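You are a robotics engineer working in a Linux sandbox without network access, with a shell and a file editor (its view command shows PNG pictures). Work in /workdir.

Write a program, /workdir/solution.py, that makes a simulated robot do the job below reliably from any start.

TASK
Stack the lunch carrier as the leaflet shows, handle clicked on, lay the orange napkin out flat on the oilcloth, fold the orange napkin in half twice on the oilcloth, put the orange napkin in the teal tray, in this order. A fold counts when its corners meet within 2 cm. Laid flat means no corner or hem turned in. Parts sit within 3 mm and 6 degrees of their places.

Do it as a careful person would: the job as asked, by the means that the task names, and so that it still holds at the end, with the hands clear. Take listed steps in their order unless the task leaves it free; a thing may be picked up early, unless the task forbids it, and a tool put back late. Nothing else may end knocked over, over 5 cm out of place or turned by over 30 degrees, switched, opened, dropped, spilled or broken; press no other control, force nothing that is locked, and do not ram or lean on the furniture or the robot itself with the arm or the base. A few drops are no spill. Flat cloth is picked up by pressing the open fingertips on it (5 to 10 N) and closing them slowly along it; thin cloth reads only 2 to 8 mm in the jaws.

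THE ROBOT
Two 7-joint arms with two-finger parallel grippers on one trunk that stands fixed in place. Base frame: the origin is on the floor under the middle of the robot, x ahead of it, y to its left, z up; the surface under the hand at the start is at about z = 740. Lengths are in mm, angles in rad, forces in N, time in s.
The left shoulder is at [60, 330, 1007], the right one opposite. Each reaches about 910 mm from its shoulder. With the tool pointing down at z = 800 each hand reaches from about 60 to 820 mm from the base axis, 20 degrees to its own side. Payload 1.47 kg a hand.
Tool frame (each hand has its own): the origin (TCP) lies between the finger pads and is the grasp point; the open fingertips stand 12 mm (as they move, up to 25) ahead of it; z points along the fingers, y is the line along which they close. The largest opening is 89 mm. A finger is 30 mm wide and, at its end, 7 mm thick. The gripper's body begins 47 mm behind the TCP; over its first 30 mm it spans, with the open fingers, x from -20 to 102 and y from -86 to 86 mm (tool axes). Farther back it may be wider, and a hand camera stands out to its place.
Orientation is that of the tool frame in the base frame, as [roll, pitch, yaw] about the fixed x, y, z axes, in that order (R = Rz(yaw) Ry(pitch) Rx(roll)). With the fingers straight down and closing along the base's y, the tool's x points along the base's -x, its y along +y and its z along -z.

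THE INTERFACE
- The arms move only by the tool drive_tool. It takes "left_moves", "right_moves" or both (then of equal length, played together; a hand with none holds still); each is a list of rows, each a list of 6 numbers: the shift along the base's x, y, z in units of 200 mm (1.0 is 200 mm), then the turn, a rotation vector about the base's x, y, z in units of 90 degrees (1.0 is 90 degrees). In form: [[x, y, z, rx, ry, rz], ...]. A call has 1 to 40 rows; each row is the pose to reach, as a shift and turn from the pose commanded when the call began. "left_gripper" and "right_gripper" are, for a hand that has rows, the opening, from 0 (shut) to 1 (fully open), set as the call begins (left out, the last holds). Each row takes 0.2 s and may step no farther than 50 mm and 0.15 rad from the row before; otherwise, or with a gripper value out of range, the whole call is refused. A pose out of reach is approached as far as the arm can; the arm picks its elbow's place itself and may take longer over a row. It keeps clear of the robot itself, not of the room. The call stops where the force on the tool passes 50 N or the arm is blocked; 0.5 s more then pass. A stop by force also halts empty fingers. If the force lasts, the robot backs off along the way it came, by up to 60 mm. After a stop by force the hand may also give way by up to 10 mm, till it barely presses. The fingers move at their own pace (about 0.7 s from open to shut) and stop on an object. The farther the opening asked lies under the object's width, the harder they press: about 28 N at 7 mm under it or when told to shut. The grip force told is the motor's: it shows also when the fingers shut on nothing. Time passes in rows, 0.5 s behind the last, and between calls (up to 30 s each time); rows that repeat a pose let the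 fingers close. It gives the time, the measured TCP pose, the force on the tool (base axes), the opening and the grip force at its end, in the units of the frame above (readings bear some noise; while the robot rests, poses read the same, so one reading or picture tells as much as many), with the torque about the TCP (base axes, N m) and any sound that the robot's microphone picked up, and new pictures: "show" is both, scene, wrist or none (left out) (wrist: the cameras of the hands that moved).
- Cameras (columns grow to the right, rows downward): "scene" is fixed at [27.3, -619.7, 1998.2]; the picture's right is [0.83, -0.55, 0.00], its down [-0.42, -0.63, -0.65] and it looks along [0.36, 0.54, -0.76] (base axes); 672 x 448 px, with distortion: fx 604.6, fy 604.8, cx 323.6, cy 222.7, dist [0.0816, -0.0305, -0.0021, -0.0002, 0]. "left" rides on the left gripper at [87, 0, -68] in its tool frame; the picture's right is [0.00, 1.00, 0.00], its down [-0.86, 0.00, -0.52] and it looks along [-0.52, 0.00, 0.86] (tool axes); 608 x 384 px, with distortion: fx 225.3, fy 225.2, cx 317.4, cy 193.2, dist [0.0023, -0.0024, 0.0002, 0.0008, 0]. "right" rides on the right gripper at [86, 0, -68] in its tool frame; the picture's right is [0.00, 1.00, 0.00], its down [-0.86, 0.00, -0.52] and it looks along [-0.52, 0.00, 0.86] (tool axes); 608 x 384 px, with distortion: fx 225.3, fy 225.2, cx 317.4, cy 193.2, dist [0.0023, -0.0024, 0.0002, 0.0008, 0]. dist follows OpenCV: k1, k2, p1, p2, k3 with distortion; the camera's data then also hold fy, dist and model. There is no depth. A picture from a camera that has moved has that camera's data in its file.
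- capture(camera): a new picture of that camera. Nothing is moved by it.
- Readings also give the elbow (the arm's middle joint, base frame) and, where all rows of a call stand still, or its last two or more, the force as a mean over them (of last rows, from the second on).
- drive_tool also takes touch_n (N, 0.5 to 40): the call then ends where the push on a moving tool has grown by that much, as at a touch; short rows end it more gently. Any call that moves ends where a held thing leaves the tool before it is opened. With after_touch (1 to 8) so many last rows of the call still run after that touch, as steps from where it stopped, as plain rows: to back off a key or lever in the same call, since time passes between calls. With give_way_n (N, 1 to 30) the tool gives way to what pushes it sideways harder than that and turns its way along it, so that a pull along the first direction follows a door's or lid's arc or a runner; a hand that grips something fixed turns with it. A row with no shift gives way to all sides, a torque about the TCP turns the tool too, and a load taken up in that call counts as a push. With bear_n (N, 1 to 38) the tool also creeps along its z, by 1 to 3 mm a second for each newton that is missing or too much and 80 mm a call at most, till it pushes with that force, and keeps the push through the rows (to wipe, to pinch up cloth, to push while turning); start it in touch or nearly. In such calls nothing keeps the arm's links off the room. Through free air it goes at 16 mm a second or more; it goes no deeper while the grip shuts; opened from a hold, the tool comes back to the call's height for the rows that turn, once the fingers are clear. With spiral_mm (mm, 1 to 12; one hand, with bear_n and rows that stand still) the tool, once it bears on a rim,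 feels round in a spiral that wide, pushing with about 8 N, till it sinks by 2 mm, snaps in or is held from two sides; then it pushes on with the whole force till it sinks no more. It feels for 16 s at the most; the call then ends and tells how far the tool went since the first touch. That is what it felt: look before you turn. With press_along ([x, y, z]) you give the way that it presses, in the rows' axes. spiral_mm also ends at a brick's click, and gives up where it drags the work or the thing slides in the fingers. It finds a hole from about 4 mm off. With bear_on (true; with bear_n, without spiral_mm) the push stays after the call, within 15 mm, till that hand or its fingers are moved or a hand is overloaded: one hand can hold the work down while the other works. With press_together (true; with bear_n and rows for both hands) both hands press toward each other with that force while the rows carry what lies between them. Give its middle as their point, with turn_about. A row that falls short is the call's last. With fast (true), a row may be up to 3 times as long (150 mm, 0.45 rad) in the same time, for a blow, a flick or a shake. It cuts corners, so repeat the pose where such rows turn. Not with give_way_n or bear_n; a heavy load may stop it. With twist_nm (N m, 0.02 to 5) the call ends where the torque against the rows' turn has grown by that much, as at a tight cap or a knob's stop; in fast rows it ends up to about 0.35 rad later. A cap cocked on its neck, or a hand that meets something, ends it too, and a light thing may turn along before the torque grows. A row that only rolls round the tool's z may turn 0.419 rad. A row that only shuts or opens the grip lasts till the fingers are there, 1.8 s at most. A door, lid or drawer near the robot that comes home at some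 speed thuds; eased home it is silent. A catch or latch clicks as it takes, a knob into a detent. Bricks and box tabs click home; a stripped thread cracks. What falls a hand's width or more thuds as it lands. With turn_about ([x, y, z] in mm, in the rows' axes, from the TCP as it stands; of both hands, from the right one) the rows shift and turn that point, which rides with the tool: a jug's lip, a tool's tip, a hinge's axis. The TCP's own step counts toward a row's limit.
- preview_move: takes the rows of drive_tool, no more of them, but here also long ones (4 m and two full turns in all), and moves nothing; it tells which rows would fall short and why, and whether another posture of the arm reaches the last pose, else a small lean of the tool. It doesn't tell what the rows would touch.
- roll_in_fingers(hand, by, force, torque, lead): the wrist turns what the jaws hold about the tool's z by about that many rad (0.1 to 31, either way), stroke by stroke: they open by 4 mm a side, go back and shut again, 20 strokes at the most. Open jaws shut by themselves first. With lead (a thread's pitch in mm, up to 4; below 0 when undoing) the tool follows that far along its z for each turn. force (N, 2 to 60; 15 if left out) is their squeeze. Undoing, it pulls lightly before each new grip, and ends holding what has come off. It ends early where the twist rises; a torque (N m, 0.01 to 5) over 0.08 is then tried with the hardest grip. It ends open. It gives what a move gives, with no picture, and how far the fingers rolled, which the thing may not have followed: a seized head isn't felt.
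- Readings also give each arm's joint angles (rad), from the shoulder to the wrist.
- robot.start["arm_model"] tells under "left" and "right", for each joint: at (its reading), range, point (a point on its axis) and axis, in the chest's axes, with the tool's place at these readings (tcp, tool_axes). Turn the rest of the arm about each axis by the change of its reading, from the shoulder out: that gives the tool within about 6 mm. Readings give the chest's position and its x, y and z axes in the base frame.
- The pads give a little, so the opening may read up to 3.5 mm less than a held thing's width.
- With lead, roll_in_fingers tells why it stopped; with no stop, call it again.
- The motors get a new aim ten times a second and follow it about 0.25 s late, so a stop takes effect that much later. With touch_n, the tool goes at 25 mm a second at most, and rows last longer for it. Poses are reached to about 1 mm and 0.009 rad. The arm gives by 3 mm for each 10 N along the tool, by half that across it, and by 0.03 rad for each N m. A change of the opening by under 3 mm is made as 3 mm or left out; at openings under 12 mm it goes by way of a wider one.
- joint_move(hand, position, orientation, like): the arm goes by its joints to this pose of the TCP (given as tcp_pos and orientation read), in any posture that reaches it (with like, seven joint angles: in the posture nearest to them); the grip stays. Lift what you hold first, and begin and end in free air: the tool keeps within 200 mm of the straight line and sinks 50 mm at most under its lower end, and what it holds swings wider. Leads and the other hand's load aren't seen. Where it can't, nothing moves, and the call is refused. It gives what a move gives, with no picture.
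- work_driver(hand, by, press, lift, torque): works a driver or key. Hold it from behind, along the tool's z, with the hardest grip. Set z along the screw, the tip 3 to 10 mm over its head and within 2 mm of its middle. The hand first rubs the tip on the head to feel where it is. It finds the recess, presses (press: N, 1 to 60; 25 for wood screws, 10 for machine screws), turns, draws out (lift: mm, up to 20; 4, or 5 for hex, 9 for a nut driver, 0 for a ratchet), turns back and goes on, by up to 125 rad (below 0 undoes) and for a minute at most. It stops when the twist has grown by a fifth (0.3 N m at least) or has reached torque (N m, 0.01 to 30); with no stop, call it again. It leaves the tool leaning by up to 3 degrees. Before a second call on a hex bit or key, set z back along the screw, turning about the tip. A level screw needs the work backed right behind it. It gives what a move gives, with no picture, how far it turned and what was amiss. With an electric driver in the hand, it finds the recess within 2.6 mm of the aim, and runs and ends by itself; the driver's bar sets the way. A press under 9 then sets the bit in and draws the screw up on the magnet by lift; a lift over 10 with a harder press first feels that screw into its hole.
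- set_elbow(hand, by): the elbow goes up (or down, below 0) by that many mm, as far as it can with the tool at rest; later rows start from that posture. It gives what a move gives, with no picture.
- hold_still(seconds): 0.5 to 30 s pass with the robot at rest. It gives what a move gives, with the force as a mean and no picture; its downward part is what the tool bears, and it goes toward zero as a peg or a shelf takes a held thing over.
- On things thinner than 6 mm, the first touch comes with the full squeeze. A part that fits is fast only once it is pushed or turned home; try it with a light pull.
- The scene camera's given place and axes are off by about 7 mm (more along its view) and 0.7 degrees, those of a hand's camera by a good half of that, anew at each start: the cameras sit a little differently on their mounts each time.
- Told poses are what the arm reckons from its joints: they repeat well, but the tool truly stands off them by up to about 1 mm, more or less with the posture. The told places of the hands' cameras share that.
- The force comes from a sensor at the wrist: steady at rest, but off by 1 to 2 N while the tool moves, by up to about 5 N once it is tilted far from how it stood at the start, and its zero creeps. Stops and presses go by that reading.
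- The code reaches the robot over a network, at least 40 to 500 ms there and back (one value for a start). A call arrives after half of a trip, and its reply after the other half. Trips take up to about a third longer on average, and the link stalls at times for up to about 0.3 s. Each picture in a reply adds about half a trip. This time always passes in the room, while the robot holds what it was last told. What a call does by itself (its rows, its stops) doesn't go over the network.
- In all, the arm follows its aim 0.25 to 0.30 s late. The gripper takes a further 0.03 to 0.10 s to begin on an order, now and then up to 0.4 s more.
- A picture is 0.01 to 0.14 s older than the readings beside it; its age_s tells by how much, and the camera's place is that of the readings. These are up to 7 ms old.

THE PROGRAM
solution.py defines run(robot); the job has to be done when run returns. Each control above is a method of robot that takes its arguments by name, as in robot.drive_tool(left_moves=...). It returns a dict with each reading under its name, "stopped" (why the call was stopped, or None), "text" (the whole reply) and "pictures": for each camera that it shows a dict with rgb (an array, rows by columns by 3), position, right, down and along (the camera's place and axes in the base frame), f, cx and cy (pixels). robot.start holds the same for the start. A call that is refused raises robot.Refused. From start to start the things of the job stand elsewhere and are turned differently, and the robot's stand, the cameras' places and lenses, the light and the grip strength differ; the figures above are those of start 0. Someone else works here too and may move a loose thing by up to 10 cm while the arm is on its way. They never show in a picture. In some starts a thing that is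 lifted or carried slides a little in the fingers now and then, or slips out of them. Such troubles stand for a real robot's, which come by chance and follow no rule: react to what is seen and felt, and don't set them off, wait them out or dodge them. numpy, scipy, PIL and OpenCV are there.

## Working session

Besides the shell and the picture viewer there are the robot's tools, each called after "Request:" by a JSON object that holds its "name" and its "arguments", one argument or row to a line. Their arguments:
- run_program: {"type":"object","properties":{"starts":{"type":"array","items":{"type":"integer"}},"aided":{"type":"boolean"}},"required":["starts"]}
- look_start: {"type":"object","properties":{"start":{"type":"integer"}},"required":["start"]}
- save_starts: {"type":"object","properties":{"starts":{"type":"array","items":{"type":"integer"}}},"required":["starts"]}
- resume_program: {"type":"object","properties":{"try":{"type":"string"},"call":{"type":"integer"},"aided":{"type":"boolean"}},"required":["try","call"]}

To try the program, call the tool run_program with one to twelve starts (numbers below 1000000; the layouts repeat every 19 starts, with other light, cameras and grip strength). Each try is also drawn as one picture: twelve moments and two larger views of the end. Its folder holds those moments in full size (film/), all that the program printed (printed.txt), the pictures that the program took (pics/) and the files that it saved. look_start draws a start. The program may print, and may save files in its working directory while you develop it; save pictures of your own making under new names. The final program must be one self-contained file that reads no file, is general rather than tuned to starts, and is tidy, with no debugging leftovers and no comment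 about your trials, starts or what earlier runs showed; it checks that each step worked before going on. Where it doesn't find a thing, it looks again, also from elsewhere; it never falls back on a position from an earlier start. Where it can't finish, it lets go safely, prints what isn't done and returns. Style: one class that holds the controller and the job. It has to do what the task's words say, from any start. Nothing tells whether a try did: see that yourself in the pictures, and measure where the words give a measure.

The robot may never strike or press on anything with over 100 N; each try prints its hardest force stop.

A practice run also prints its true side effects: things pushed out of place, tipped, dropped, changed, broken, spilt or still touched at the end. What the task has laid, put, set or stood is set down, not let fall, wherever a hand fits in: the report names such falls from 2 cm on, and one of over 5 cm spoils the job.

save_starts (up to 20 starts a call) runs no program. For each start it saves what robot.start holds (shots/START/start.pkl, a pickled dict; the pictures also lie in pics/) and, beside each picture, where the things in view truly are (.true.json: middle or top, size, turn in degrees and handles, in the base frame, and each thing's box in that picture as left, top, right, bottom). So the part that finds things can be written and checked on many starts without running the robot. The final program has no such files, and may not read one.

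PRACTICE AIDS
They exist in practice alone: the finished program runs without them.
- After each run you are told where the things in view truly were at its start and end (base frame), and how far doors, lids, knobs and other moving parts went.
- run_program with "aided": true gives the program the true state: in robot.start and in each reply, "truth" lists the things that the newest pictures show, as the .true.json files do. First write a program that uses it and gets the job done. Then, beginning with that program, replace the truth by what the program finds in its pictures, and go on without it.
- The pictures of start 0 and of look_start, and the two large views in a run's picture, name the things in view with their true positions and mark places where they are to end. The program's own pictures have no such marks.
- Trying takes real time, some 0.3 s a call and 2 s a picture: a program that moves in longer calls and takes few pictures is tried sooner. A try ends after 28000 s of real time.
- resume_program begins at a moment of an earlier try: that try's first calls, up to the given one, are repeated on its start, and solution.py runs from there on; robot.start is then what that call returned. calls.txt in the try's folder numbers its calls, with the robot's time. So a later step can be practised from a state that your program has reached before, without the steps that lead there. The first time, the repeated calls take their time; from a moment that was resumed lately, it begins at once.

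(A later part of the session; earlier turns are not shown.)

View /workdir/runs/048_start45/film.png

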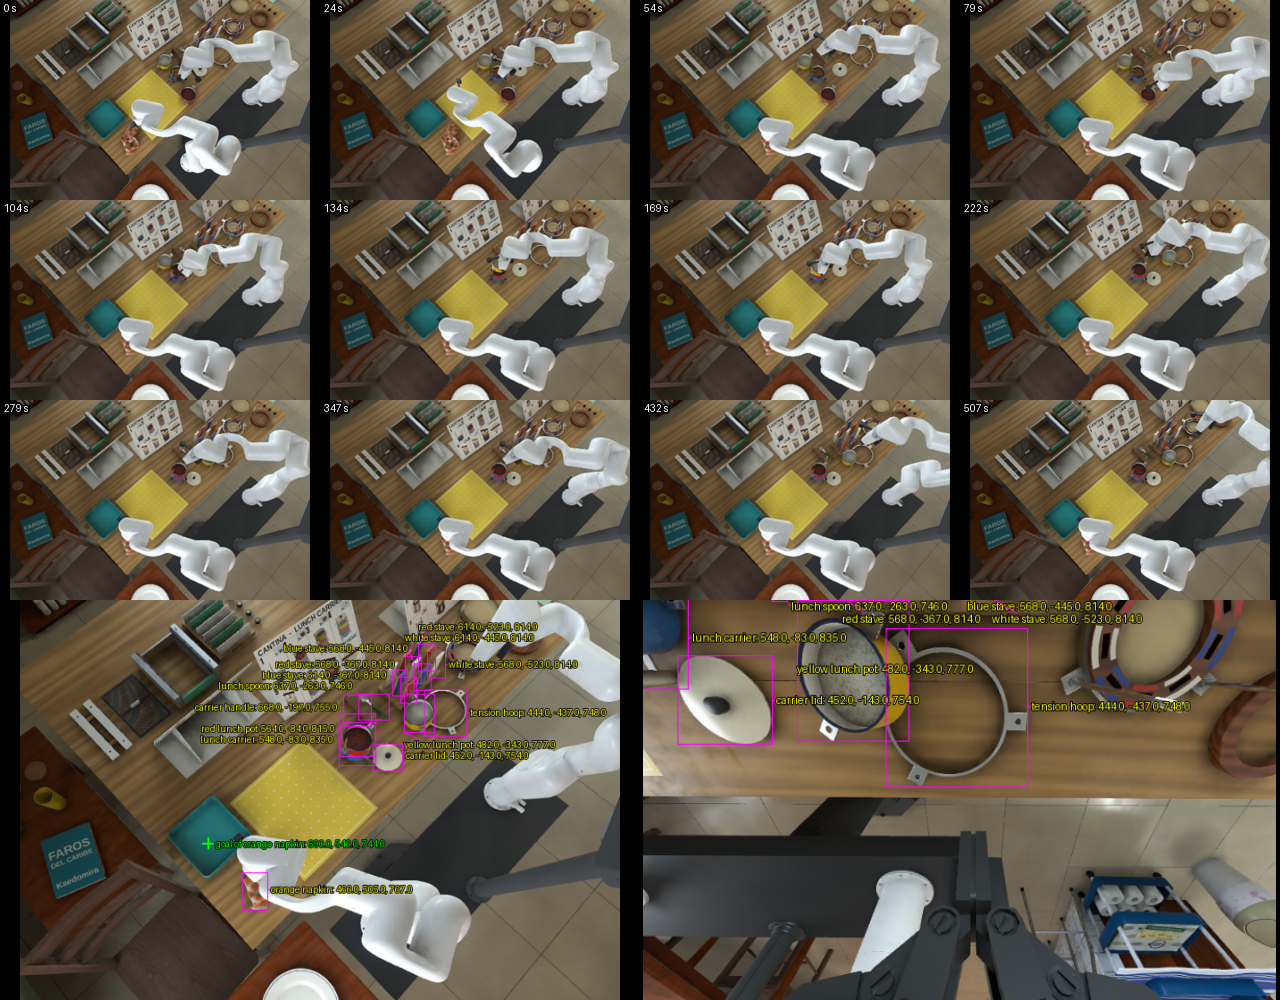

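```bash
cd /workdir && wc -l src/*.py && cat src/00_head.py src/10_motion.py
```

```text
   265 src/00_head.py
   183 src/10_motion.py
   213 src/20_camera.py
    66 src/30_edges.py
   195 src/40_parts.py
   324 src/50_carrier.py
   183 src/60_cloth.py
   295 src/70_handling.py
   256 src/80_napkin.py
    42 src/90_run.py
  2022 total
"""Stack the lunch carrier, then spread the napkin, fold it twice and lay it in the tray.

Lengths are in mm and angles in degrees unless a name says otherwise. A pose is a pair
(position, rotation matrix) in the base frame.
"""
from functools import lru_cache
from itertools import combinations, islice, product
from types import SimpleNamespace

import cv2
import numpy as np
from scipy import ndimage
from scipy.optimize import least_squares
from scipy.spatial.transform import Rotation

LEFT, RIGHT = "left", "right"
OTHER = {LEFT: RIGHT, RIGHT: LEFT}
X, Y, UP = np.eye(3)
TABLE, TABLE_EDGE = 740.0, 300.0

# The robot.
SHOULDER = {LEFT: np.array([60.0, 330.0, 1007.0]), RIGHT: np.array([60.0, -330.0, 1007.0])}
ARM_LENGTH, FOREARM, WRIST_OFFSET, WRIST_BULGE, TOOL_LENGTH = 648.0, 351.0, 76.0, 62.0, 247.0
FULL_GAP, FINGER_HALF_WIDTH = 89.0, 14.0
DOWN = np.diag([-1.0, 1.0, -1.0])
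CAMERA_PLACE = np.array([86.5, 0.0, -68.0])
CAMERA_ALONG = np.array([-0.518, 0.0, 0.855])
SAFE_HEIGHT = 1005.0
EASY_JOINTS = (0.0, -0.5, 0.0, 2.2, 0.0, 1.3, 0.0)

# The things of the job.
OILCLOTH_HALF = np.array([200.0, 190.0])
DOT_PITCH = np.array([40.0, 38.0])
POT_RADIUS, POT_HEIGHT, RIM_RADIUS = 55.5, 54.0, 53.3
ROD_OFFSET, ROD_HEIGHT = 68.0, 191.0
SOCKET_OFFSET, SOCKET_HEIGHT = 80.0, 45.0
TIER, HANDLE_FOOT, SPOON_FOOT = 48.0, 177.0, 4.0
# The napkin's plaid: squares to a side, their size and pitch, and how far the outer ones lie from a hem.
NAPKIN = 310.0
SQUARES, SQUARE, PLAID_PITCH, HEM_MARGINS = 8, 27.0, 38.8, np.array([13.8, 24.0])
CARRIER, RED, YELLOW, LID, HANDLE, SPOON = "carrier", "red pot", "yellow pot", "lid", "handle", "spoon"

# How the inside of an edge differs from its outside.
ANY, DARK, REDDISH, GREEN = range(4)


def vec(*values):
    return np.array(values, float)


def norm(v):
    return np.linalg.norm(v, axis=-1)


def unit(v):
    v = np.asarray(v, float)
    return v / np.maximum(norm(v), 1e-9)[..., None]


def at_height(point, z):
    return vec(point[0], point[1], z)


def heading(v):
    return np.degrees(np.arctan2(v[1], v[0]))


def toward(angle):
    return vec(np.cos(np.radians(angle)), np.sin(np.radians(angle)), 0.0)


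def wrap(value, period=360.0):
    return (value + period / 2) % period - period / 2


def turn(axis, angle):
    return Rotation.from_rotvec(unit(axis) * np.radians(angle)).as_matrix()


def facing(yaw, pitch=0.0):
    """Tool pointing down, its camera looking toward yaw; pitch tips the fingers to the camera's side."""
    return turn(UP, yaw) @ turn(Y, pitch) @ DOWN


def axes(z, x):
    """Rotation with the given z axis and an x axis as near to x as it can be."""
    y = unit(np.cross(z, x))
    return np.column_stack([np.cross(y, unit(z)), y, unit(z)])


def apply(pose, points):
    return np.asarray(points, float) @ pose[1].T + pose[0]


def chain(a, b):
    return apply(a, b[0]), a[1] @ b[1]


def inverse(pose):
    return -pose[1].T @ pose[0], pose[1].T


def shifted(pose, by):
    return pose[0] + by, pose[1]


def nudged(pose, change):
    """The pose after a shift (first three values) and a turn in rad (last three) along its own axes."""
    return chain(pose, (change[:3], Rotation.from_rotvec(change[3:]).as_matrix()))


def angle_between(a, b):
    return np.degrees(Rotation.from_matrix(a @ b.T).magnitude())


def poses_between(a, b):
    """Closely spaced poses on the straight way from one pose to another."""
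    change = Rotation.from_matrix(b[1] @ a[1].T).as_rotvec()
    return [(a[0] + share * (b[0] - a[0]), Rotation.from_rotvec(share * change).as_matrix() @ a[1])
            for share in np.linspace(0, 1, 2 + int(norm(b[0] - a[0]) / 20 + norm(change) / 0.15))]


def box_corners(xs, ys, zs):
    return np.array([(x, y, z) for x in xs for y in ys for z in zs], float)


def grid(xs, ys, z):
    return np.stack(np.broadcast_arrays(np.asarray(xs, float)[:, None], np.asarray(ys, float)[None, :], z), -1)


def edge_rows(points, tangents, tube=0.0, section=(0, 0), contrast=ANY, end=(0, 0, 0)):
    """Samples of an edge; seen from above, its outside lies to the right of the tangent.

    The edge may be the outline of a bar with a rounding radius (tube) and a half width and height (section).
    The edge across a bar's end gives the way that the end faces.
    """
    tangents = tangents + 0 * points
    up = np.where(abs(tangents[:, 2:]) > 0.9, Y, UP)
    return np.column_stack([points, tangents, section[0] * np.cross(tangents, up), section[1] * up,
                            np.tile([*end, tube, contrast], (len(points), 1))])


def ring(radius, count):
    return radius * np.array([toward(angle) for angle in np.arange(count) * 360 / count])


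def circle_edge(centre, radius, count, sense=1, **profile):
    return edge_rows(centre + ring(radius, count), np.cross(UP, ring(sense, count)), **profile)


def line_edge(start, stop, count, **profile):
    return edge_rows(np.linspace(start, stop, 2 * count + 1)[1::2], unit(np.subtract(stop, start)), **profile)


def both_sides(start, stop, count, **profile):
    return np.vstack([line_edge(start, stop, count, **profile), line_edge(stop, start, count, **profile)])


def shape(*edges, body_height=-np.inf):
    """The edges of a part in its own frame; a pot-wide body of this height may hide some."""
    return SimpleNamespace(edges=np.vstack(edges), body_height=body_height)


def rim_edges(foot):
    return np.vstack([circle_edge((foot + 52.8) * UP, RIM_RADIUS, 48, sense, section=(1.45, 1.1), contrast=DARK)
                      for sense in (1, -1)])


def ear_edges(z):
    """The two flat ears that take the rods, along x."""
    corners = vec((59, -11, 0), (79, -11, 0), (79, 11, 0), (59, 11, 0))
    return np.vstack([line_edge(side * a + z * UP, side * b + z * UP, 8)
                      for side in (1, -1) for a, b in zip(corners, corners[1:])])


def rod_edges(z):
    """The topmost ears, at a height, and the rods above them."""
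    rods = [both_sides((x, 0, z + 12), (x, 0, ROD_HEIGHT - 12), int((ROD_HEIGHT - z) / 10), tube=3)
            for x in (ROD_OFFSET, -ROD_OFFSET)]
    return np.vstack(rods + [ear_edges(z)])


def knob_edges(foot):
    return circle_edge((foot + 26) * UP, 8.8, 12, tube=2, contrast=DARK)


def disc_edges(foot):
    return circle_edge((foot + 7.6) * UP, 55.2, 48, tube=1)


def bar_edges(foot):
    """The handle's bar, along x; the caps under it end at its foot."""
    middle, profile = (foot + 22) * UP, dict(tube=4.5, contrast=REDDISH)
    ends = [line_edge(middle + 72.5 * x - 4 * along, middle + 72.5 * x + 4 * along, 8, section=(0, 3.3), end=x, **profile)
            for x in (X, -X) for along in (Y, UP)]
    return np.vstack(ends + [both_sides(middle - 72 * X, middle + 72 * X, 24, section=(4.2, 3.3), **profile)])


def grip_edges():
    """The spoon's green grip, which rises along z from its end."""
    ends = [line_edge(4 * UP - 2 * along, 4 * UP + 2 * along, 5, tube=4, contrast=GREEN, end=-UP) for along in (X, Y)]
    return np.vstack(ends + [both_sides(6 * UP, 82 * UP, 20, tube=6, contrast=GREEN)])


def bowl_edges():
    """The rim of the spoon's bowl, which is wide along x and hollow toward -y."""
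    flat = vec((16, 0, 0), (0, 0, 24), (0, 0, 0))
    return edge_rows(ring(1, 24) @ flat + (0, -1, 128), unit(np.cross(UP, ring(1, 24)) @ flat))


RIM = shape(rim_edges(0))
EARS = shape(ear_edges(45.6), body_height=POT_HEIGHT)
POT = shape(RIM.edges, EARS.edges, *[circle_edge(vec(x, 0, 45.6), 4, 8) for x in (ROD_OFFSET, -ROD_OFFSET)],
            body_height=POT_HEIGHT)
DISC, KNOB = shape(disc_edges(0)), shape(knob_edges(0))
SOCKET = shape(circle_edge(vec(0, SOCKET_OFFSET, SOCKET_HEIGHT), 7.5, 16, contrast=DARK))
BAR, GRIP = shape(bar_edges(0)), shape(grip_edges())
SHAPES = {RED: POT, YELLOW: POT, LID: shape(DISC.edges, KNOB.edges), HANDLE: BAR,
          SPOON: shape(GRIP.edges, bowl_edges())}

# Convex pieces that cover what a held part hides from the camera.
POT_BULK = [np.vstack([ring(POT_RADIUS, 24) + z * UP for z in (0, POT_HEIGHT)]),
            box_corners((-79, 79), (-11, 11), (43, 46))]
BULK = {RED: POT_BULK, YELLOW: POT_BULK, LID: [SHAPES[LID].edges[:, :3]],
        HANDLE: [box_corners((-77, 77), (-9, 9), (0, 30))],
        SPOON: [box_corners((-6, 6), (-6, 6), (0, 104)), box_corners((-16, 16), (-6, 8), (104, 152))]}

# How far a part may be off along and about its own axes when its pose is fitted.
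ON_TABLE = (20, 20, 0.3, 0.02, 0.02, 10)
IN_PINCH = (3, 3, 3, 4, 4, 3)

POT_GAP, PINCH_GAP, SLACK_GAP = 24.0, 40.0, 32.0
TRAY_HALF, TRAY_HEIGHT, TRAY_FLOOR = 110.0, 30.0, 4.0
HEADROOM, HOVERS = 35.0, (240, 180, 120, 70, 22)
MOST_LAYS = 70
# Shares of the way along and of the way down, as hanging cloth is laid.
LAY_PATH = ((0, 0), (0.2, 0.05), (0.45, 0.28), (0.72, 0.62), (0.92, 0.9), (1.0, 1.0))
SPOON_WATCH = vec(450, -10, 1010), facing(270, 90)
CALIBRATION_VIEWS = {
    LEFT: [(60, -70, 200, 20), (-90, -30, 280, 10), (0, 110, 110, 20), (0, 0, 250, 10), (-40, 40, 160, 20)],
    RIGHT: [(20, -130, 170, 20), (-150, 20, 110, 15), (-130, -130, 260, 20), (-60, -90, 150, 0), (-60, -90, 230, 20)]}
SEARCH_VIEWS = [(570, -100, 180), (440, -20, 110), (650, -150, 200), (430, -150, 180), (560, 80, 150), (450, 150, 220)]


class LunchJob:
    """The two-arm controller and the job it does."""

    def __init__(self, robot):
        self.robot = robot
        self.state = dict(robot.start)
        self.mount = {LEFT: np.zeros(6), RIGHT: np.zeros(6)}
        self.oilcloth = None
        self.sound = ""
        self.aim = {}
        self.parts = {}
        self.stack = [CARRIER]
        self.held = {LEFT: None, RIGHT: None}
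        self.clicked = False
        self.napkin = None
        self.tray = None
        self.misses = []
        self.last_held = None
        self.chance = np.random.default_rng(0)
        self.slides, self.stalls, self.widest = 0, 0, 0.0

    # ---------------------------------------------------------------- moving the arms

    def pose(self, hand):
        return (vec(*self.state[hand + "_tcp_pos"]),
                Rotation.from_euler("xyz", self.state[hand + "_orientation"]).as_matrix())

    def gap(self, hand):
        return self.state[hand + "_finger_gap"]

    def force(self, hand):
        return vec(*self.state[hand + "_ft_force"])

    @staticmethod
    def tip_length(gap):
        """How far the fingertips stand ahead of the TCP at this opening."""
        return np.sqrt(55.0 ** 2 - (gap / 2 - 9) ** 2) - 30

    @staticmethod
    def lean_and_twist(rotation):
        """Split a tool rotation into a lean from straight down (rotation vector) and a twist, in rad."""
        axis = np.cross(-UP, rotation[:, 2])
        lean = unit(axis) * np.arctan2(norm(axis), -rotation[2, 2])
        rest = Rotation.from_rotvec(-lean).as_matrix() @ rotation @ DOWN
        return lean, np.arctan2(rest[1, 0], rest[0, 0])

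    @staticmethod
    def wrist(hand, pose):
        """Where the forearm ends when the tool has this pose."""
        along = pose[1][:, 2]
        flange = pose[0] - TOOL_LENGTH * along
        back = SHOULDER[hand] - flange
        return flange + WRIST_OFFSET * unit(back - (back @ along) * along)

    def spare_reach(self, hand, pose):
        return ARM_LENGTH - norm(self.wrist(hand, pose) - SHOULDER[hand])

    def spare_twist(self, hand, pose):
        """Roughly how many degrees the last joint stays from its stops at this pose."""
        twist = np.degrees(self.lean_and_twist(pose[1])[1])
        return abs(wrap(twist - heading(pose[0] - SHOULDER[hand])))

    def tracks(self, goals, step, other_way=False):
        """Cut the hands' lists of poses into rows, turning each wrist the way that its last joint should allow."""
        legs = {}
        for hand, poses in goals.items():
            position, rotation = self.pose(hand)
            lean, twist = self.lean_and_twist(rotation)
            last_joint = self.state[hand + "_joint angles"][6] * (1 if hand == RIGHT else -1)
            middle = twist + last_joint - np.radians(heading(position - SHOULDER[hand]))
            legs[hand] = [np.r_[position, lean, twist]]
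            for position, rotation in poses:
                lean, new = self.lean_and_twist(rotation)
                near = twist + wrap(new - twist, 2 * np.pi)
                centre = middle + np.radians(heading(position - SHOULDER[hand]))
                if abs(near - twist) > 0.3:
                    near = centre + wrap(new - centre, 2 * np.pi)
                    near -= other_way * 2 * np.pi * np.sign(near - twist)
                twist = near
                legs[hand].append(np.r_[position, lean, twist])
        rows = {hand: [] for hand in goals}
        for k in range(len(next(iter(goals.values())))):
            changes = {hand: leg[k + 1] - leg[k] for hand, leg in legs.items()}
            count = 1 + int(max(max(norm(d[:3]) / step, (norm(d[3:6]) + abs(d[6])) / max(0.13, step / 350))
                                for d in changes.values()))
            for hand, change in changes.items():
                for q in legs[hand][k] + np.arange(1, count + 1)[:, None] / count * change:
                    rotation = Rotation.from_rotvec(q[3:6]) * Rotation.from_rotvec(q[6] * UP)
                    rows[hand].append((q[:3], rotation.as_matrix() @ DOWN))
        return rows

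    def commanded(self, hand):
        """The pose that the next rows will count from."""
        return self.aim[hand] if hand in self.aim and self.error(hand, self.aim[hand]) < 3 else self.pose(hand)

    def drive(self, **arguments):
        reply = self.robot.drive_tool(**arguments)
        self.state.update(reply)
        self.sound = str(reply.get("heard", ""))
        if reply["stopped"] or "bear_n" in arguments:
            self.aim.clear()
        return reply["stopped"]

    @staticmethod
    def as_rows(origin, track):
        return np.array([np.r_[(p - origin[0]) / 200, Rotation.from_matrix(r @ origin[1].T).as_rotvec() / (np.pi / 2)]
                         for p, r in track])

    def can_follow(self, goals, other_way=False):
        """Ask the robot whether the hands could follow these lists of poses together."""
        rows = {hand + "_moves": self.as_rows(self.commanded(hand), track[::-(len(track) // 40 + 1)][::-1]).tolist()
                for hand, track in self.tracks(goals, 45, other_way).items()}
        try:
            self.preview = self.robot.preview_move(**rows)["text"]
            return "every row is in reach" in self.preview
        except self.robot.Refused as e:
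            self.preview = str(e)
            return False

    def move_both(self, goals, gaps=None, step=45.0, rest=0, other_way=False, **options):
        """Lead the hands through their poses together; returns why the motion stopped early, or None."""
        tracks = {hand: rows + rows[-1:] * rest for hand, rows in self.tracks(goals, step, other_way).items()}
        origin = {hand: self.commanded(hand) for hand in goals}
        arguments = {hand + "_gripper": float(np.clip(gap / FULL_GAP, 0, 1)) for hand, gap in (gaps or {}).items()}
        while any(tracks.values()):
            rows = {hand: self.as_rows(origin[hand], track[:40]) for hand, track in tracks.items()}
            count = min(int(np.cumprod(norm(r[:, 3:]) < 1.6).sum()) for r in rows.values())
            stopped = self.drive(**{hand + "_moves": r[:count].tolist() for hand, r in rows.items()},
                                 **arguments, **options)
            if stopped:
                return stopped
            origin = {hand: track[count - 1] for hand, track in tracks.items()}
            self.aim.update(origin)
            tracks = {hand: track[count:] for hand, track in tracks.items()}
        return None

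    def move(self, hand, *poses, gap=None, **options):
        return self.move_both({hand: poses}, None if gap is None else {hand: gap}, **options)

    def shift(self, hand, by, **options):
        return self.move(hand, shifted(self.pose(hand), by), **options)

    def set_gap(self, hand, gap, rows=1, **options):
        return self.drive(**{hand + "_moves": [[0.0] * 6] * rows, hand + "_gripper": gap / FULL_GAP}, **options)

    def error(self, hand, pose):
        """Distance from a pose, with each degree counted as 2 mm."""
        here = self.pose(hand)
        return max(norm(here[0] - pose[0]), 2 * angle_between(here[1], pose[1]))

    def settle(self, hand, pose, tolerance=1.0):
        """Close in on a pose in free air."""
        for _ in range(3):
            if self.error(hand, pose) < tolerance:
                break
            self.move(hand, pose, step=20, rest=1)

    def within_reach(self, hand, pose):
        """The pose, drawn toward the shoulder as far as the arm needs."""
        inward = unit(at_height(SHOULDER[hand] - pose[0], 0))
        for _ in range(60):
            if self.spare_reach(hand, pose) > 6:
                break
            pose = shifted(pose, 4 * inward)
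        return pose

    def column(self, hand, pose, height):
        """Poses that rise from a pose to a height, as steeply as the arm's reach allows."""
        levels = np.linspace(pose[0][2], height, int(max(height - pose[0][2], 0) / 43) + 2)[1:]
        return [self.within_reach(hand, (at_height(pose[0], z), pose[1])) for z in levels if z > pose[0][2] + 1]

    def go(self, hand, *poses, **options):
        """Move through free air; anything that stops the arm is an error."""
        stopped = self.move(hand, *poses, **options)
        if stopped:
            raise RuntimeError(f"the {hand} arm was stopped: {stopped}")

    def travel(self, hand, pose, height=SAFE_HEIGHT, **options):
        """Go to a pose by way of a height that clears everything on the table."""
        poses = self.column(hand, self.pose(hand), height) + self.column(hand, pose, height)[::-1] + [pose]
        turning = angle_between(pose[1], self.pose(hand)[1]) > 20
        other_way = turning and not self.can_follow({hand: poses}) and self.can_follow({hand: poses}, True)
        self.go(hand, *poses, rest=2, other_way=other_way, **options)
        if self.error(hand, pose) > 8:
            self.rearrange(hand, pose)

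    def rearrange(self, hand, pose):
        """Let the arm take its easiest posture for a pose in free air."""
        if min(pose[0][2], self.pose(hand)[0][2]) < TABLE + 110:
            raise RuntimeError(f"the {hand} arm is too low to take another posture")
        orientation = Rotation.from_matrix(pose[1]).as_euler("xyz").tolist()
        self.state.update(self.robot.joint_move(hand=hand, position=pose[0].tolist(), orientation=orientation,
                                                like=list(EASY_JOINTS)))

    def unwind(self, hand):
        """Bring an elbow that has wandered aside back up, away from the table and the other arm."""
        if abs(self.state[hand + "_joint angles"][2]) > 0.45:
            self.attempt(lambda: self.rearrange(hand, self.pose(hand)))

    def park(self, hand):
        side = np.sign(SHOULDER[hand][1])
        self.travel(hand, (vec(420, 480 * side, SAFE_HEIGHT + 20), facing(180)))
        self.unwind(hand)
```

```bash
cd /workdir && cat src/70_handling.py
```

```text
    # ---------------------------------------------------------------- planning how to lay cloth

    def obstacles(self):
        """The posts of the carrier, and of the tray's rim."""
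        sides = [box_corners(np.linspace(-1, 1, 16), (-1, 1), [0]) @ turn(UP, angle) for angle in (0, 90)]
        rim = apply(self.tray, (TRAY_HALF - 3) * np.vstack(sides))
        return np.vstack([self.posts(), [(x, y, 4, TABLE + TRAY_HEIGHT) for x, y, _ in rim]])

    def links(self, hand, pose, rise=0.0):
        """Points along the middle of an arm, from the gripper's body to near the elbow.

        Rise is how far the forearm goes from the lowest (0) to the highest (1) that it can be.
        """
        wrist = self.wrist(hand, pose)
        back = SHOULDER[hand] - wrist
        bend = np.arccos(min((FOREARM ** 2 + back @ back - (ARM_LENGTH - FOREARM) ** 2) / (2 * FOREARM * norm(back)), 1))
        forearm = turn(np.cross(back, UP), rise * np.degrees(bend)) @ unit(back)
        bulge = WRIST_BULGE * np.sign(SHOULDER[hand][1]) * unit(np.cross(back, pose[1][:, 2]))
        return np.vstack([pose[0] - np.outer((150, 200, TOOL_LENGTH), pose[1][:, 2]),
                          wrist + np.outer(range(0, 300, 40), forearm), wrist + bulge + np.outer((0, 45, 90, 130), forearm)])

    def misses_posts(self, hand, pose, gap, posts, margin):
        near = posts[(norm(posts[:, :2] - pose[0][:2]) < 260) & (posts[:, 3] > pose[0][2] - 60)]
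        return (self.room(self.links(hand, pose), posts) > 46 + margin
                and (not len(near) or self.clearance(pose, gap, near) > margin))

    def is_clear(self, hand, pose, gap, posts):
        """Whether an arm can take a pose, and then stays off the posts, and its camera off the table."""
        return (self.spare_reach(hand, pose) > 8 and self.spare_twist(hand, pose) > 14 and self.wrist(hand, pose)[0] > 190
                and apply(pose, (103, 0, -47))[2] > TABLE + 22 and self.misses_posts(hand, pose, gap, posts, 9))

    def is_safe(self, plan, posts):
        """Whether the arms can follow a whole plan, and stay off the posts all the way."""
        approach, retreat = self.raised(plan.pinch, HOVERS), self.raised(plan.landing[-1], HOVERS[::-1])
        carry, opening = plan.lift + plan.lay + plan.landing, plan.grips[LEFT].opening
        legs = [(approach, opening), (carry, 0), (plan.lift[-1:] + plan.shortcut[:1], 0),
                (retreat, 4 + (opening if plan.back else SLACK_GAP))]
        return (all(self.misses_posts(hand, pose, gap, posts, 5) for steps, gap in legs for a, b in zip(steps, steps[1:])
                    for hand in a for pose in poses_between(a[hand], b[hand]))
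                and self.can_follow(self.by_hand(approach + carry)))

    @staticmethod
    def by_hand(steps):
        return {hand: [step[hand] for step in steps] for hand in steps[0]}

    def are_apart(self, left, right, gap):
        """Whether the two arms stay off each other at these poses."""
        if norm(self.links(LEFT, left, 1)[:, None] - self.links(RIGHT, right)).min() < 130:
            return False
        boxes, points = self.hand_model(gap)
        own = np.vstack([apply(chain(inverse(a), b), points) for a, b in ((left, right), (right, left))])[:, None]
        return norm(own - np.clip(own, boxes.min(-1), boxes.max(-1))).min() > 20

    @staticmethod
    def tilt(pose):
        """The way that a tool's top leans, as long as the sine of the lean."""
        return at_height(-pose[1][:, 2], 0)

    def stance(self, hand, aim, posts, wish=0, other=None):
        """The pose for an aim whose tilt is nearest to a wished one; None if there is none.

        An aim has a point for the fingertips, the camera's yaw, the place along the fingertips' edge that holds the
        cloth (None: their lowest), and a slide if the fingers are to open or close on the table there.
        """
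        rubbing = aim.slide is not None
        sides = aim.yaw + np.arange(0, 360, 180 if rubbing else 30)
        tilts = [0 * X] + [np.sin(np.radians(lean)) * toward(side) for lean in range(5, 46, 5) for side in sides]
        gap, upright = (aim.opening + 6) * rubbing, aim.roll @ facing(aim.yaw)
        for tilt in sorted(tilts, key=lambda tilt: norm(tilt - wish)):
            rotation = turn(np.cross(UP, tilt), np.degrees(np.arcsin(norm(tilt)))) @ upright
            edge = self.low_edge(rotation) if aim.edge is None else aim.edge
            pose = (aim.point - at_height(edge * rotation[:, 0], -FINGER_HALF_WIDTH * abs(rotation[2, 0]))
                    - self.tip_length(0) * rotation[:, 2], rotation)
            if (self.is_clear(hand, pose, gap, posts) and (not other or self.are_apart(pose, other, gap))
                    and (not rubbing or self.is_clear(hand, shifted(pose, aim.slide), gap, posts))):
                return pose
        return None

    @staticmethod
    def low_edge(rotation):
        """Where along its x the fingertips of a tool touch the table first."""
        return -FINGER_HALF_WIDTH * np.clip(4 * rotation[2, 0], -1, 1)

    def stances(self, aims, posts, wishes):
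        """A stance for each hand that has an aim, tilted as nearly as may be as wished; None if there are none."""
        def misfit(poses):
            return max(norm(self.tilt(pose) - wishes[hand]) for hand, pose in poses.items())

        alone = {hand: self.stance(hand, aim, posts, wishes[hand]) for hand, aim in aims.items()}
        if len(aims) == 1 or not all(alone.values()):
            return alone if all(alone.values()) else None
        options, away = [], unit(aims[RIGHT].point - aims[LEFT].point) - Y
        for share in (0, 0.1, 0.25, 0.5):
            right = self.stance(RIGHT, aims[RIGHT], posts, self.tilt(alone[RIGHT]) + share * unit(away))
            left = self.stance(LEFT, aims[LEFT], posts, wishes[LEFT], right)
            options += [{LEFT: left, RIGHT: right}] if left else []
            if left and misfit({LEFT: left}) < misfit({RIGHT: right}) + 0.1:
                break
        return min(options, key=misfit, default=None)

    @staticmethod
    def over_edge(end, drop):
        """A way to lay the napkin: let it down before the table and draw it over the edge, which keeps it taut."""
        top, brink = TABLE + drop + HEADROOM, vec(TABLE_EDGE - 60, end[1], TABLE + 30)
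        path = [at_height(brink + 120 * X, top), *np.linspace(at_height(brink, top), brink, 3),
                *np.linspace(brink, end + (-20, 0, 30), 8)[1:]]
        return SimpleNamespace(paths=[path], end=end, brush=30 * X, middle=end - drop / 2 * X, pace=dict(step=30))

    @staticmethod
    def in_a_sweep(end, along, drop):
        """A way to lay the napkin: sweep it down on the table, with the hands going along a direction."""
        top = drop + HEADROOM
        paths = [[end - (20 + (1 - gone) * (drop * (1 + spare / 3) - 20)) * along
                  + (top - (gone + spare * (down - gone)) * (top - 30)) * UP for gone, down in LAY_PATH]
                 for spare in (1, 0.6, 0.2)]
        return SimpleNamespace(paths=paths, end=end, brush=30 * along, middle=end - min(drop / 2, 140) * along,
                               pace=dict(step=145, fast=True))

    def over_rim(self, along, far):
        """A way to lay the folded napkin so far into the tray: draw it in over the rim, which keeps its layers even."""
        end, above = self.tray[0] + far * along + TRAY_FLOOR * UP, (TRAY_HEIGHT + 10) * UP
        path = self.in_a_sweep(end - 150 * along + above - 30 * UP, along, NAPKIN / 2).paths[0]
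        return SimpleNamespace(paths=[path + [end - k * along + above for k in (100, 10)]], end=end, brush=10 * along,
                               middle=self.tray[0], pace=dict(step=25))

    def plan_lay(self, grips, way, span=0.0, swing=0.0, ironing=True):
        """Poses to pinch the napkin, hang it up and lay it down in a certain way; None if there are none.

        The fingertips go so far apart (span). A single hand turns by swing; two hands turn till they stand side by side.
        Ironing is to open the fingers on the cloth at the end, which strokes the pinches out.
        """
        posts, first = self.obstacles(), np.mean([grip.held for grip in grips.values()], 0)
        if RIGHT in grips:
            swing = wrap(90 - heading(grips[LEFT].held - first))
        offsets = {LEFT: span / 2 * Y, RIGHT: -span / 2 * Y}
        back = {hand: ironing * turn(UP, swing) @ (grip.point - grip.held) for hand, grip in grips.items()}

        def aims(middle, share=1, slides=None):
            return {hand: SimpleNamespace(
                point=middle + turn(UP, (share - 1) * swing) @ offsets[hand], yaw=yaws[hand] + share * swing,
                edge=self.low_edge(pinch[hand][1]), roll=np.eye(3), slide=slides and slides[hand],
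                opening=grips[hand].opening if ironing else SLACK_GAP) for hand in grips}

        def between(start, stop, route):
            """Stances for steps of (middle, share of the swing), which tilt over from one stance to another."""
            found = []
            for step, share in zip(route, np.linspace(0, 1, len(route))):
                found.append(self.stances(aims(*step), posts, {
                    hand: (1 - share) * self.tilt(start[hand]) + share * self.tilt(stop[hand]) for hand in grips}))
                if not found[-1]:
                    return None
            return found

        for yaws, pinch in self.pinch_options(grips, posts):
            rest = None
            for path in way.paths:
                rise = [(first + (path[0] - first) * (share, share, min(0.5 + 2 * share, 1)), share)
                        for share in np.linspace(0, 1, 3 + int(abs(swing) / 30))]
                fall = [(point, 1) for point in path]
                twists = [[(aim.yaw - heading(aim.point - SHOULDER[hand])) % 360 for hand, aim in aims(*step).items()]
                          for step in rise + fall]
                if abs(np.diff(twists, axis=0)).max() > 180:
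                    continue
                rest = rest or self.stances(aims(way.end + 5 * UP, slides=back), posts,
                                            {hand: self.tilt(pinch[hand]) / 2 for hand in grips})
                if not rest:
                    break
                hang = self.stances(aims(path[0]), posts, {hand: self.tilt(rest[hand]) / 2 for hand in grips})
                lay = hang and between(hang, rest, fall)
                lift = lay and between(pinch, hang, rise)
                if lift:
                    plan = SimpleNamespace(
                        grips=grips, way=way, pinch=pinch, lift=lift, lay=lay[1:], back=ironing and back, stretch=0,
                        shortcut=[step for step, point in zip(lay, path) if point[0] > TABLE_EDGE + 50][1:],
                        landing=[{hand: shifted(pose, 4 * UP - way.brush) for hand, pose in rest.items()}, rest])
                    if self.is_safe(plan, posts):
                        return plan
        return None

    def pinch_options(self, grips, posts):
        """The ways to turn the cameras for some pinches, as (yaws, stances); those that lean least come first."""
        options = []
        for sides in product((90, -90), repeat=len(grips)):
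            yaws = {hand: grips[hand].angle + side for hand, side in zip(grips, sides)}
            pinch = self.stances({hand: SimpleNamespace(point=grip.point, yaw=yaws[hand], edge=None, slide=grip.held - grip.point,
                                                        opening=grip.opening, roll=turn(toward(grip.angle - 90), grip.lean))
                                  for hand, grip in grips.items()}, posts, dict.fromkeys(grips, 0))
            options += [(yaws, pinch)] if pinch else []
        return sorted(options, key=lambda option: sum(norm(self.tilt(pose)) for pose in option[1].values()))

    # ---------------------------------------------------------------- handling cloth

    def follow_steps(self, steps, **options):
        """Lead the hands through a list of stances, also past a slip; returns whether they got to the last."""
        for _ in range(3):
            stopped = self.move_both(self.by_hand(steps), **options)
            if "left the tool" not in (stopped or ""):
                break
            steps = steps[np.argmin([self.error(LEFT, step[LEFT]) for step in steps]):]
        return not stopped and all(self.error(hand, pose) < 25 for hand, pose in steps[-1].items())

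    def raised(self, poses, rises):
        return [{hand: self.within_reach(hand, shifted(pose, rise * UP)) for hand, pose in poses.items()} for rise in rises]

    def touch_down(self, poses, opening):
        """Bring the open fingertips down on the cloth, side by side."""
        if not self.follow_steps(self.raised(poses, HOVERS), gaps=dict.fromkeys(poses, opening), step=40, rest=1):
            raise RuntimeError("the hands can't get down to the napkin")
        for hand, pose in poses.items():
            self.move(hand, shifted(pose, -8 * UP), touch_n=3, step=10)

    def rub(self, slides, start, stop, force):
        """Press the fingertips on the table and take them slowly from one opening to another, while the hands slide."""
        def press(gap, share, rows):
            return self.drive(**{hand + "_moves": [[*(share * slide / 200), 0, 0, 0]] * rows for hand, slide in slides.items()},
                              **{hand + "_gripper": gap / FULL_GAP for hand in slides}, bear_n=force, press_along=[0, 0, -1])

        for rows in (2, 5, 5, 5):
            if press(start, 0, rows):
                raise RuntimeError("the fingertips can't press on the napkin")
            if min(self.force(hand)[2] for hand in slides) > 0.6 * force:
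                break
        way = max(abs(stop - start), *map(norm, slides.values()))
        gaps = np.linspace(start, stop, max(round(way / 13), 1) + 1)[1:]
        for gap in gaps:
            press(gap, 1 / len(gaps), 2)

    def release(self, hands, opening):
        """Open the fingers on the cloth and lift them off."""
        poses = {hand: self.pose(hand) for hand in hands}
        self.follow_steps([poses], gaps=dict.fromkeys(hands, opening + 4), rest=1)
        self.follow_steps(self.raised(poses, np.linspace(0, max(SAFE_HEIGHT - poses[LEFT][0][2], 0), 6)[1:]))

    def draw_taut(self, plan):
        """Move the left hand aside till the hanging napkin pulls, and keep it so far out for the rest of a plan."""
        start = self.pose(LEFT)
        self.shift(LEFT, plan.stretch * Y, touch_n=3, step=15)
        gain = (self.pose(LEFT)[0] - start[0]) * Y - 10 * Y
        self.move(LEFT, shifted(start, gain))
        for step in plan.lay + plan.landing:
            step[LEFT] = shifted(step[LEFT], gain)

    def catch_tent(self):
        """The left hand pinches two layers where a fold joins them and raises a tent; the right one closes on that."""
        self.shift(RIGHT, 8 * UP, gap=66)
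        self.rub({LEFT: 0 * X}, PINCH_GAP, 0, 6)
        self.shift(LEFT, 45 * UP, step=10, rest=3)
        for gap in (40, 20, 0):
            self.set_gap(RIGHT, gap)

    def carry(self, plan):
        """Hang the pinched napkin up and bring it down again; with a hold lost, it doesn't leave the table."""
        def holding():
            return all(self.gap(hand) > 0.9 for hand in plan.grips)

        hung = self.follow_steps(plan.lift, step=35, rest=6)
        if hung and holding() and plan.stretch:
            self.draw_taut(plan)
        laid = hung and holding() and self.follow_steps(plan.lay, rest=1, **plan.way.pace)
        if not laid:
            self.follow_steps(plan.shortcut, step=25)
        if not (self.follow_steps(plan.landing, step=12, rest=1) and laid and holding()):
            raise RuntimeError("the napkin couldn't be laid down as planned")

    def lay(self, plans, tent=False):
        """Pinch the napkin, hang it up, lay it down and let go, by the first of some plans that can be done."""
        plan = next(filter(None, plans), None)
        if not plan:
            raise RuntimeError("the hands can't get at the napkin")
        slides = {hand: grip.held - grip.point - grip.opening / 2 * np.sin(np.radians(grip.lean)) * UP
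                  for hand, grip in plan.grips.items()}
        opening, misses = plan.grips[LEFT].opening, self.misses
        self.misses = misses + [grip.point for grip in plan.grips.values()]
        try:
            self.touch_down(plan.pinch, opening)
            if tent:
                self.catch_tent()
            else:
                self.rub(slides, opening, 0, 6)
            missed = [grip.point for hand, grip in plan.grips.items() if not 1.3 < self.gap(hand) < 30]
            self.misses = missed and misses + missed
            if missed:
                if tent:
                    self.move(LEFT, plan.pinch[LEFT], touch_n=3)
                self.rub({hand: -slide for hand, slide in slides.items()}, 0, opening + 2, 3)
                raise RuntimeError("the fingers didn't get a good hold of the napkin")
            self.napkin, self.last_held = plan.way.middle, plan.way.end
            self.carry(plan)
            if plan.back:
                self.rub(plan.back, 0, opening + 2, 3)
            else:
                opening = SLACK_GAP
        finally:
            self.release(plan.grips, opening)
```

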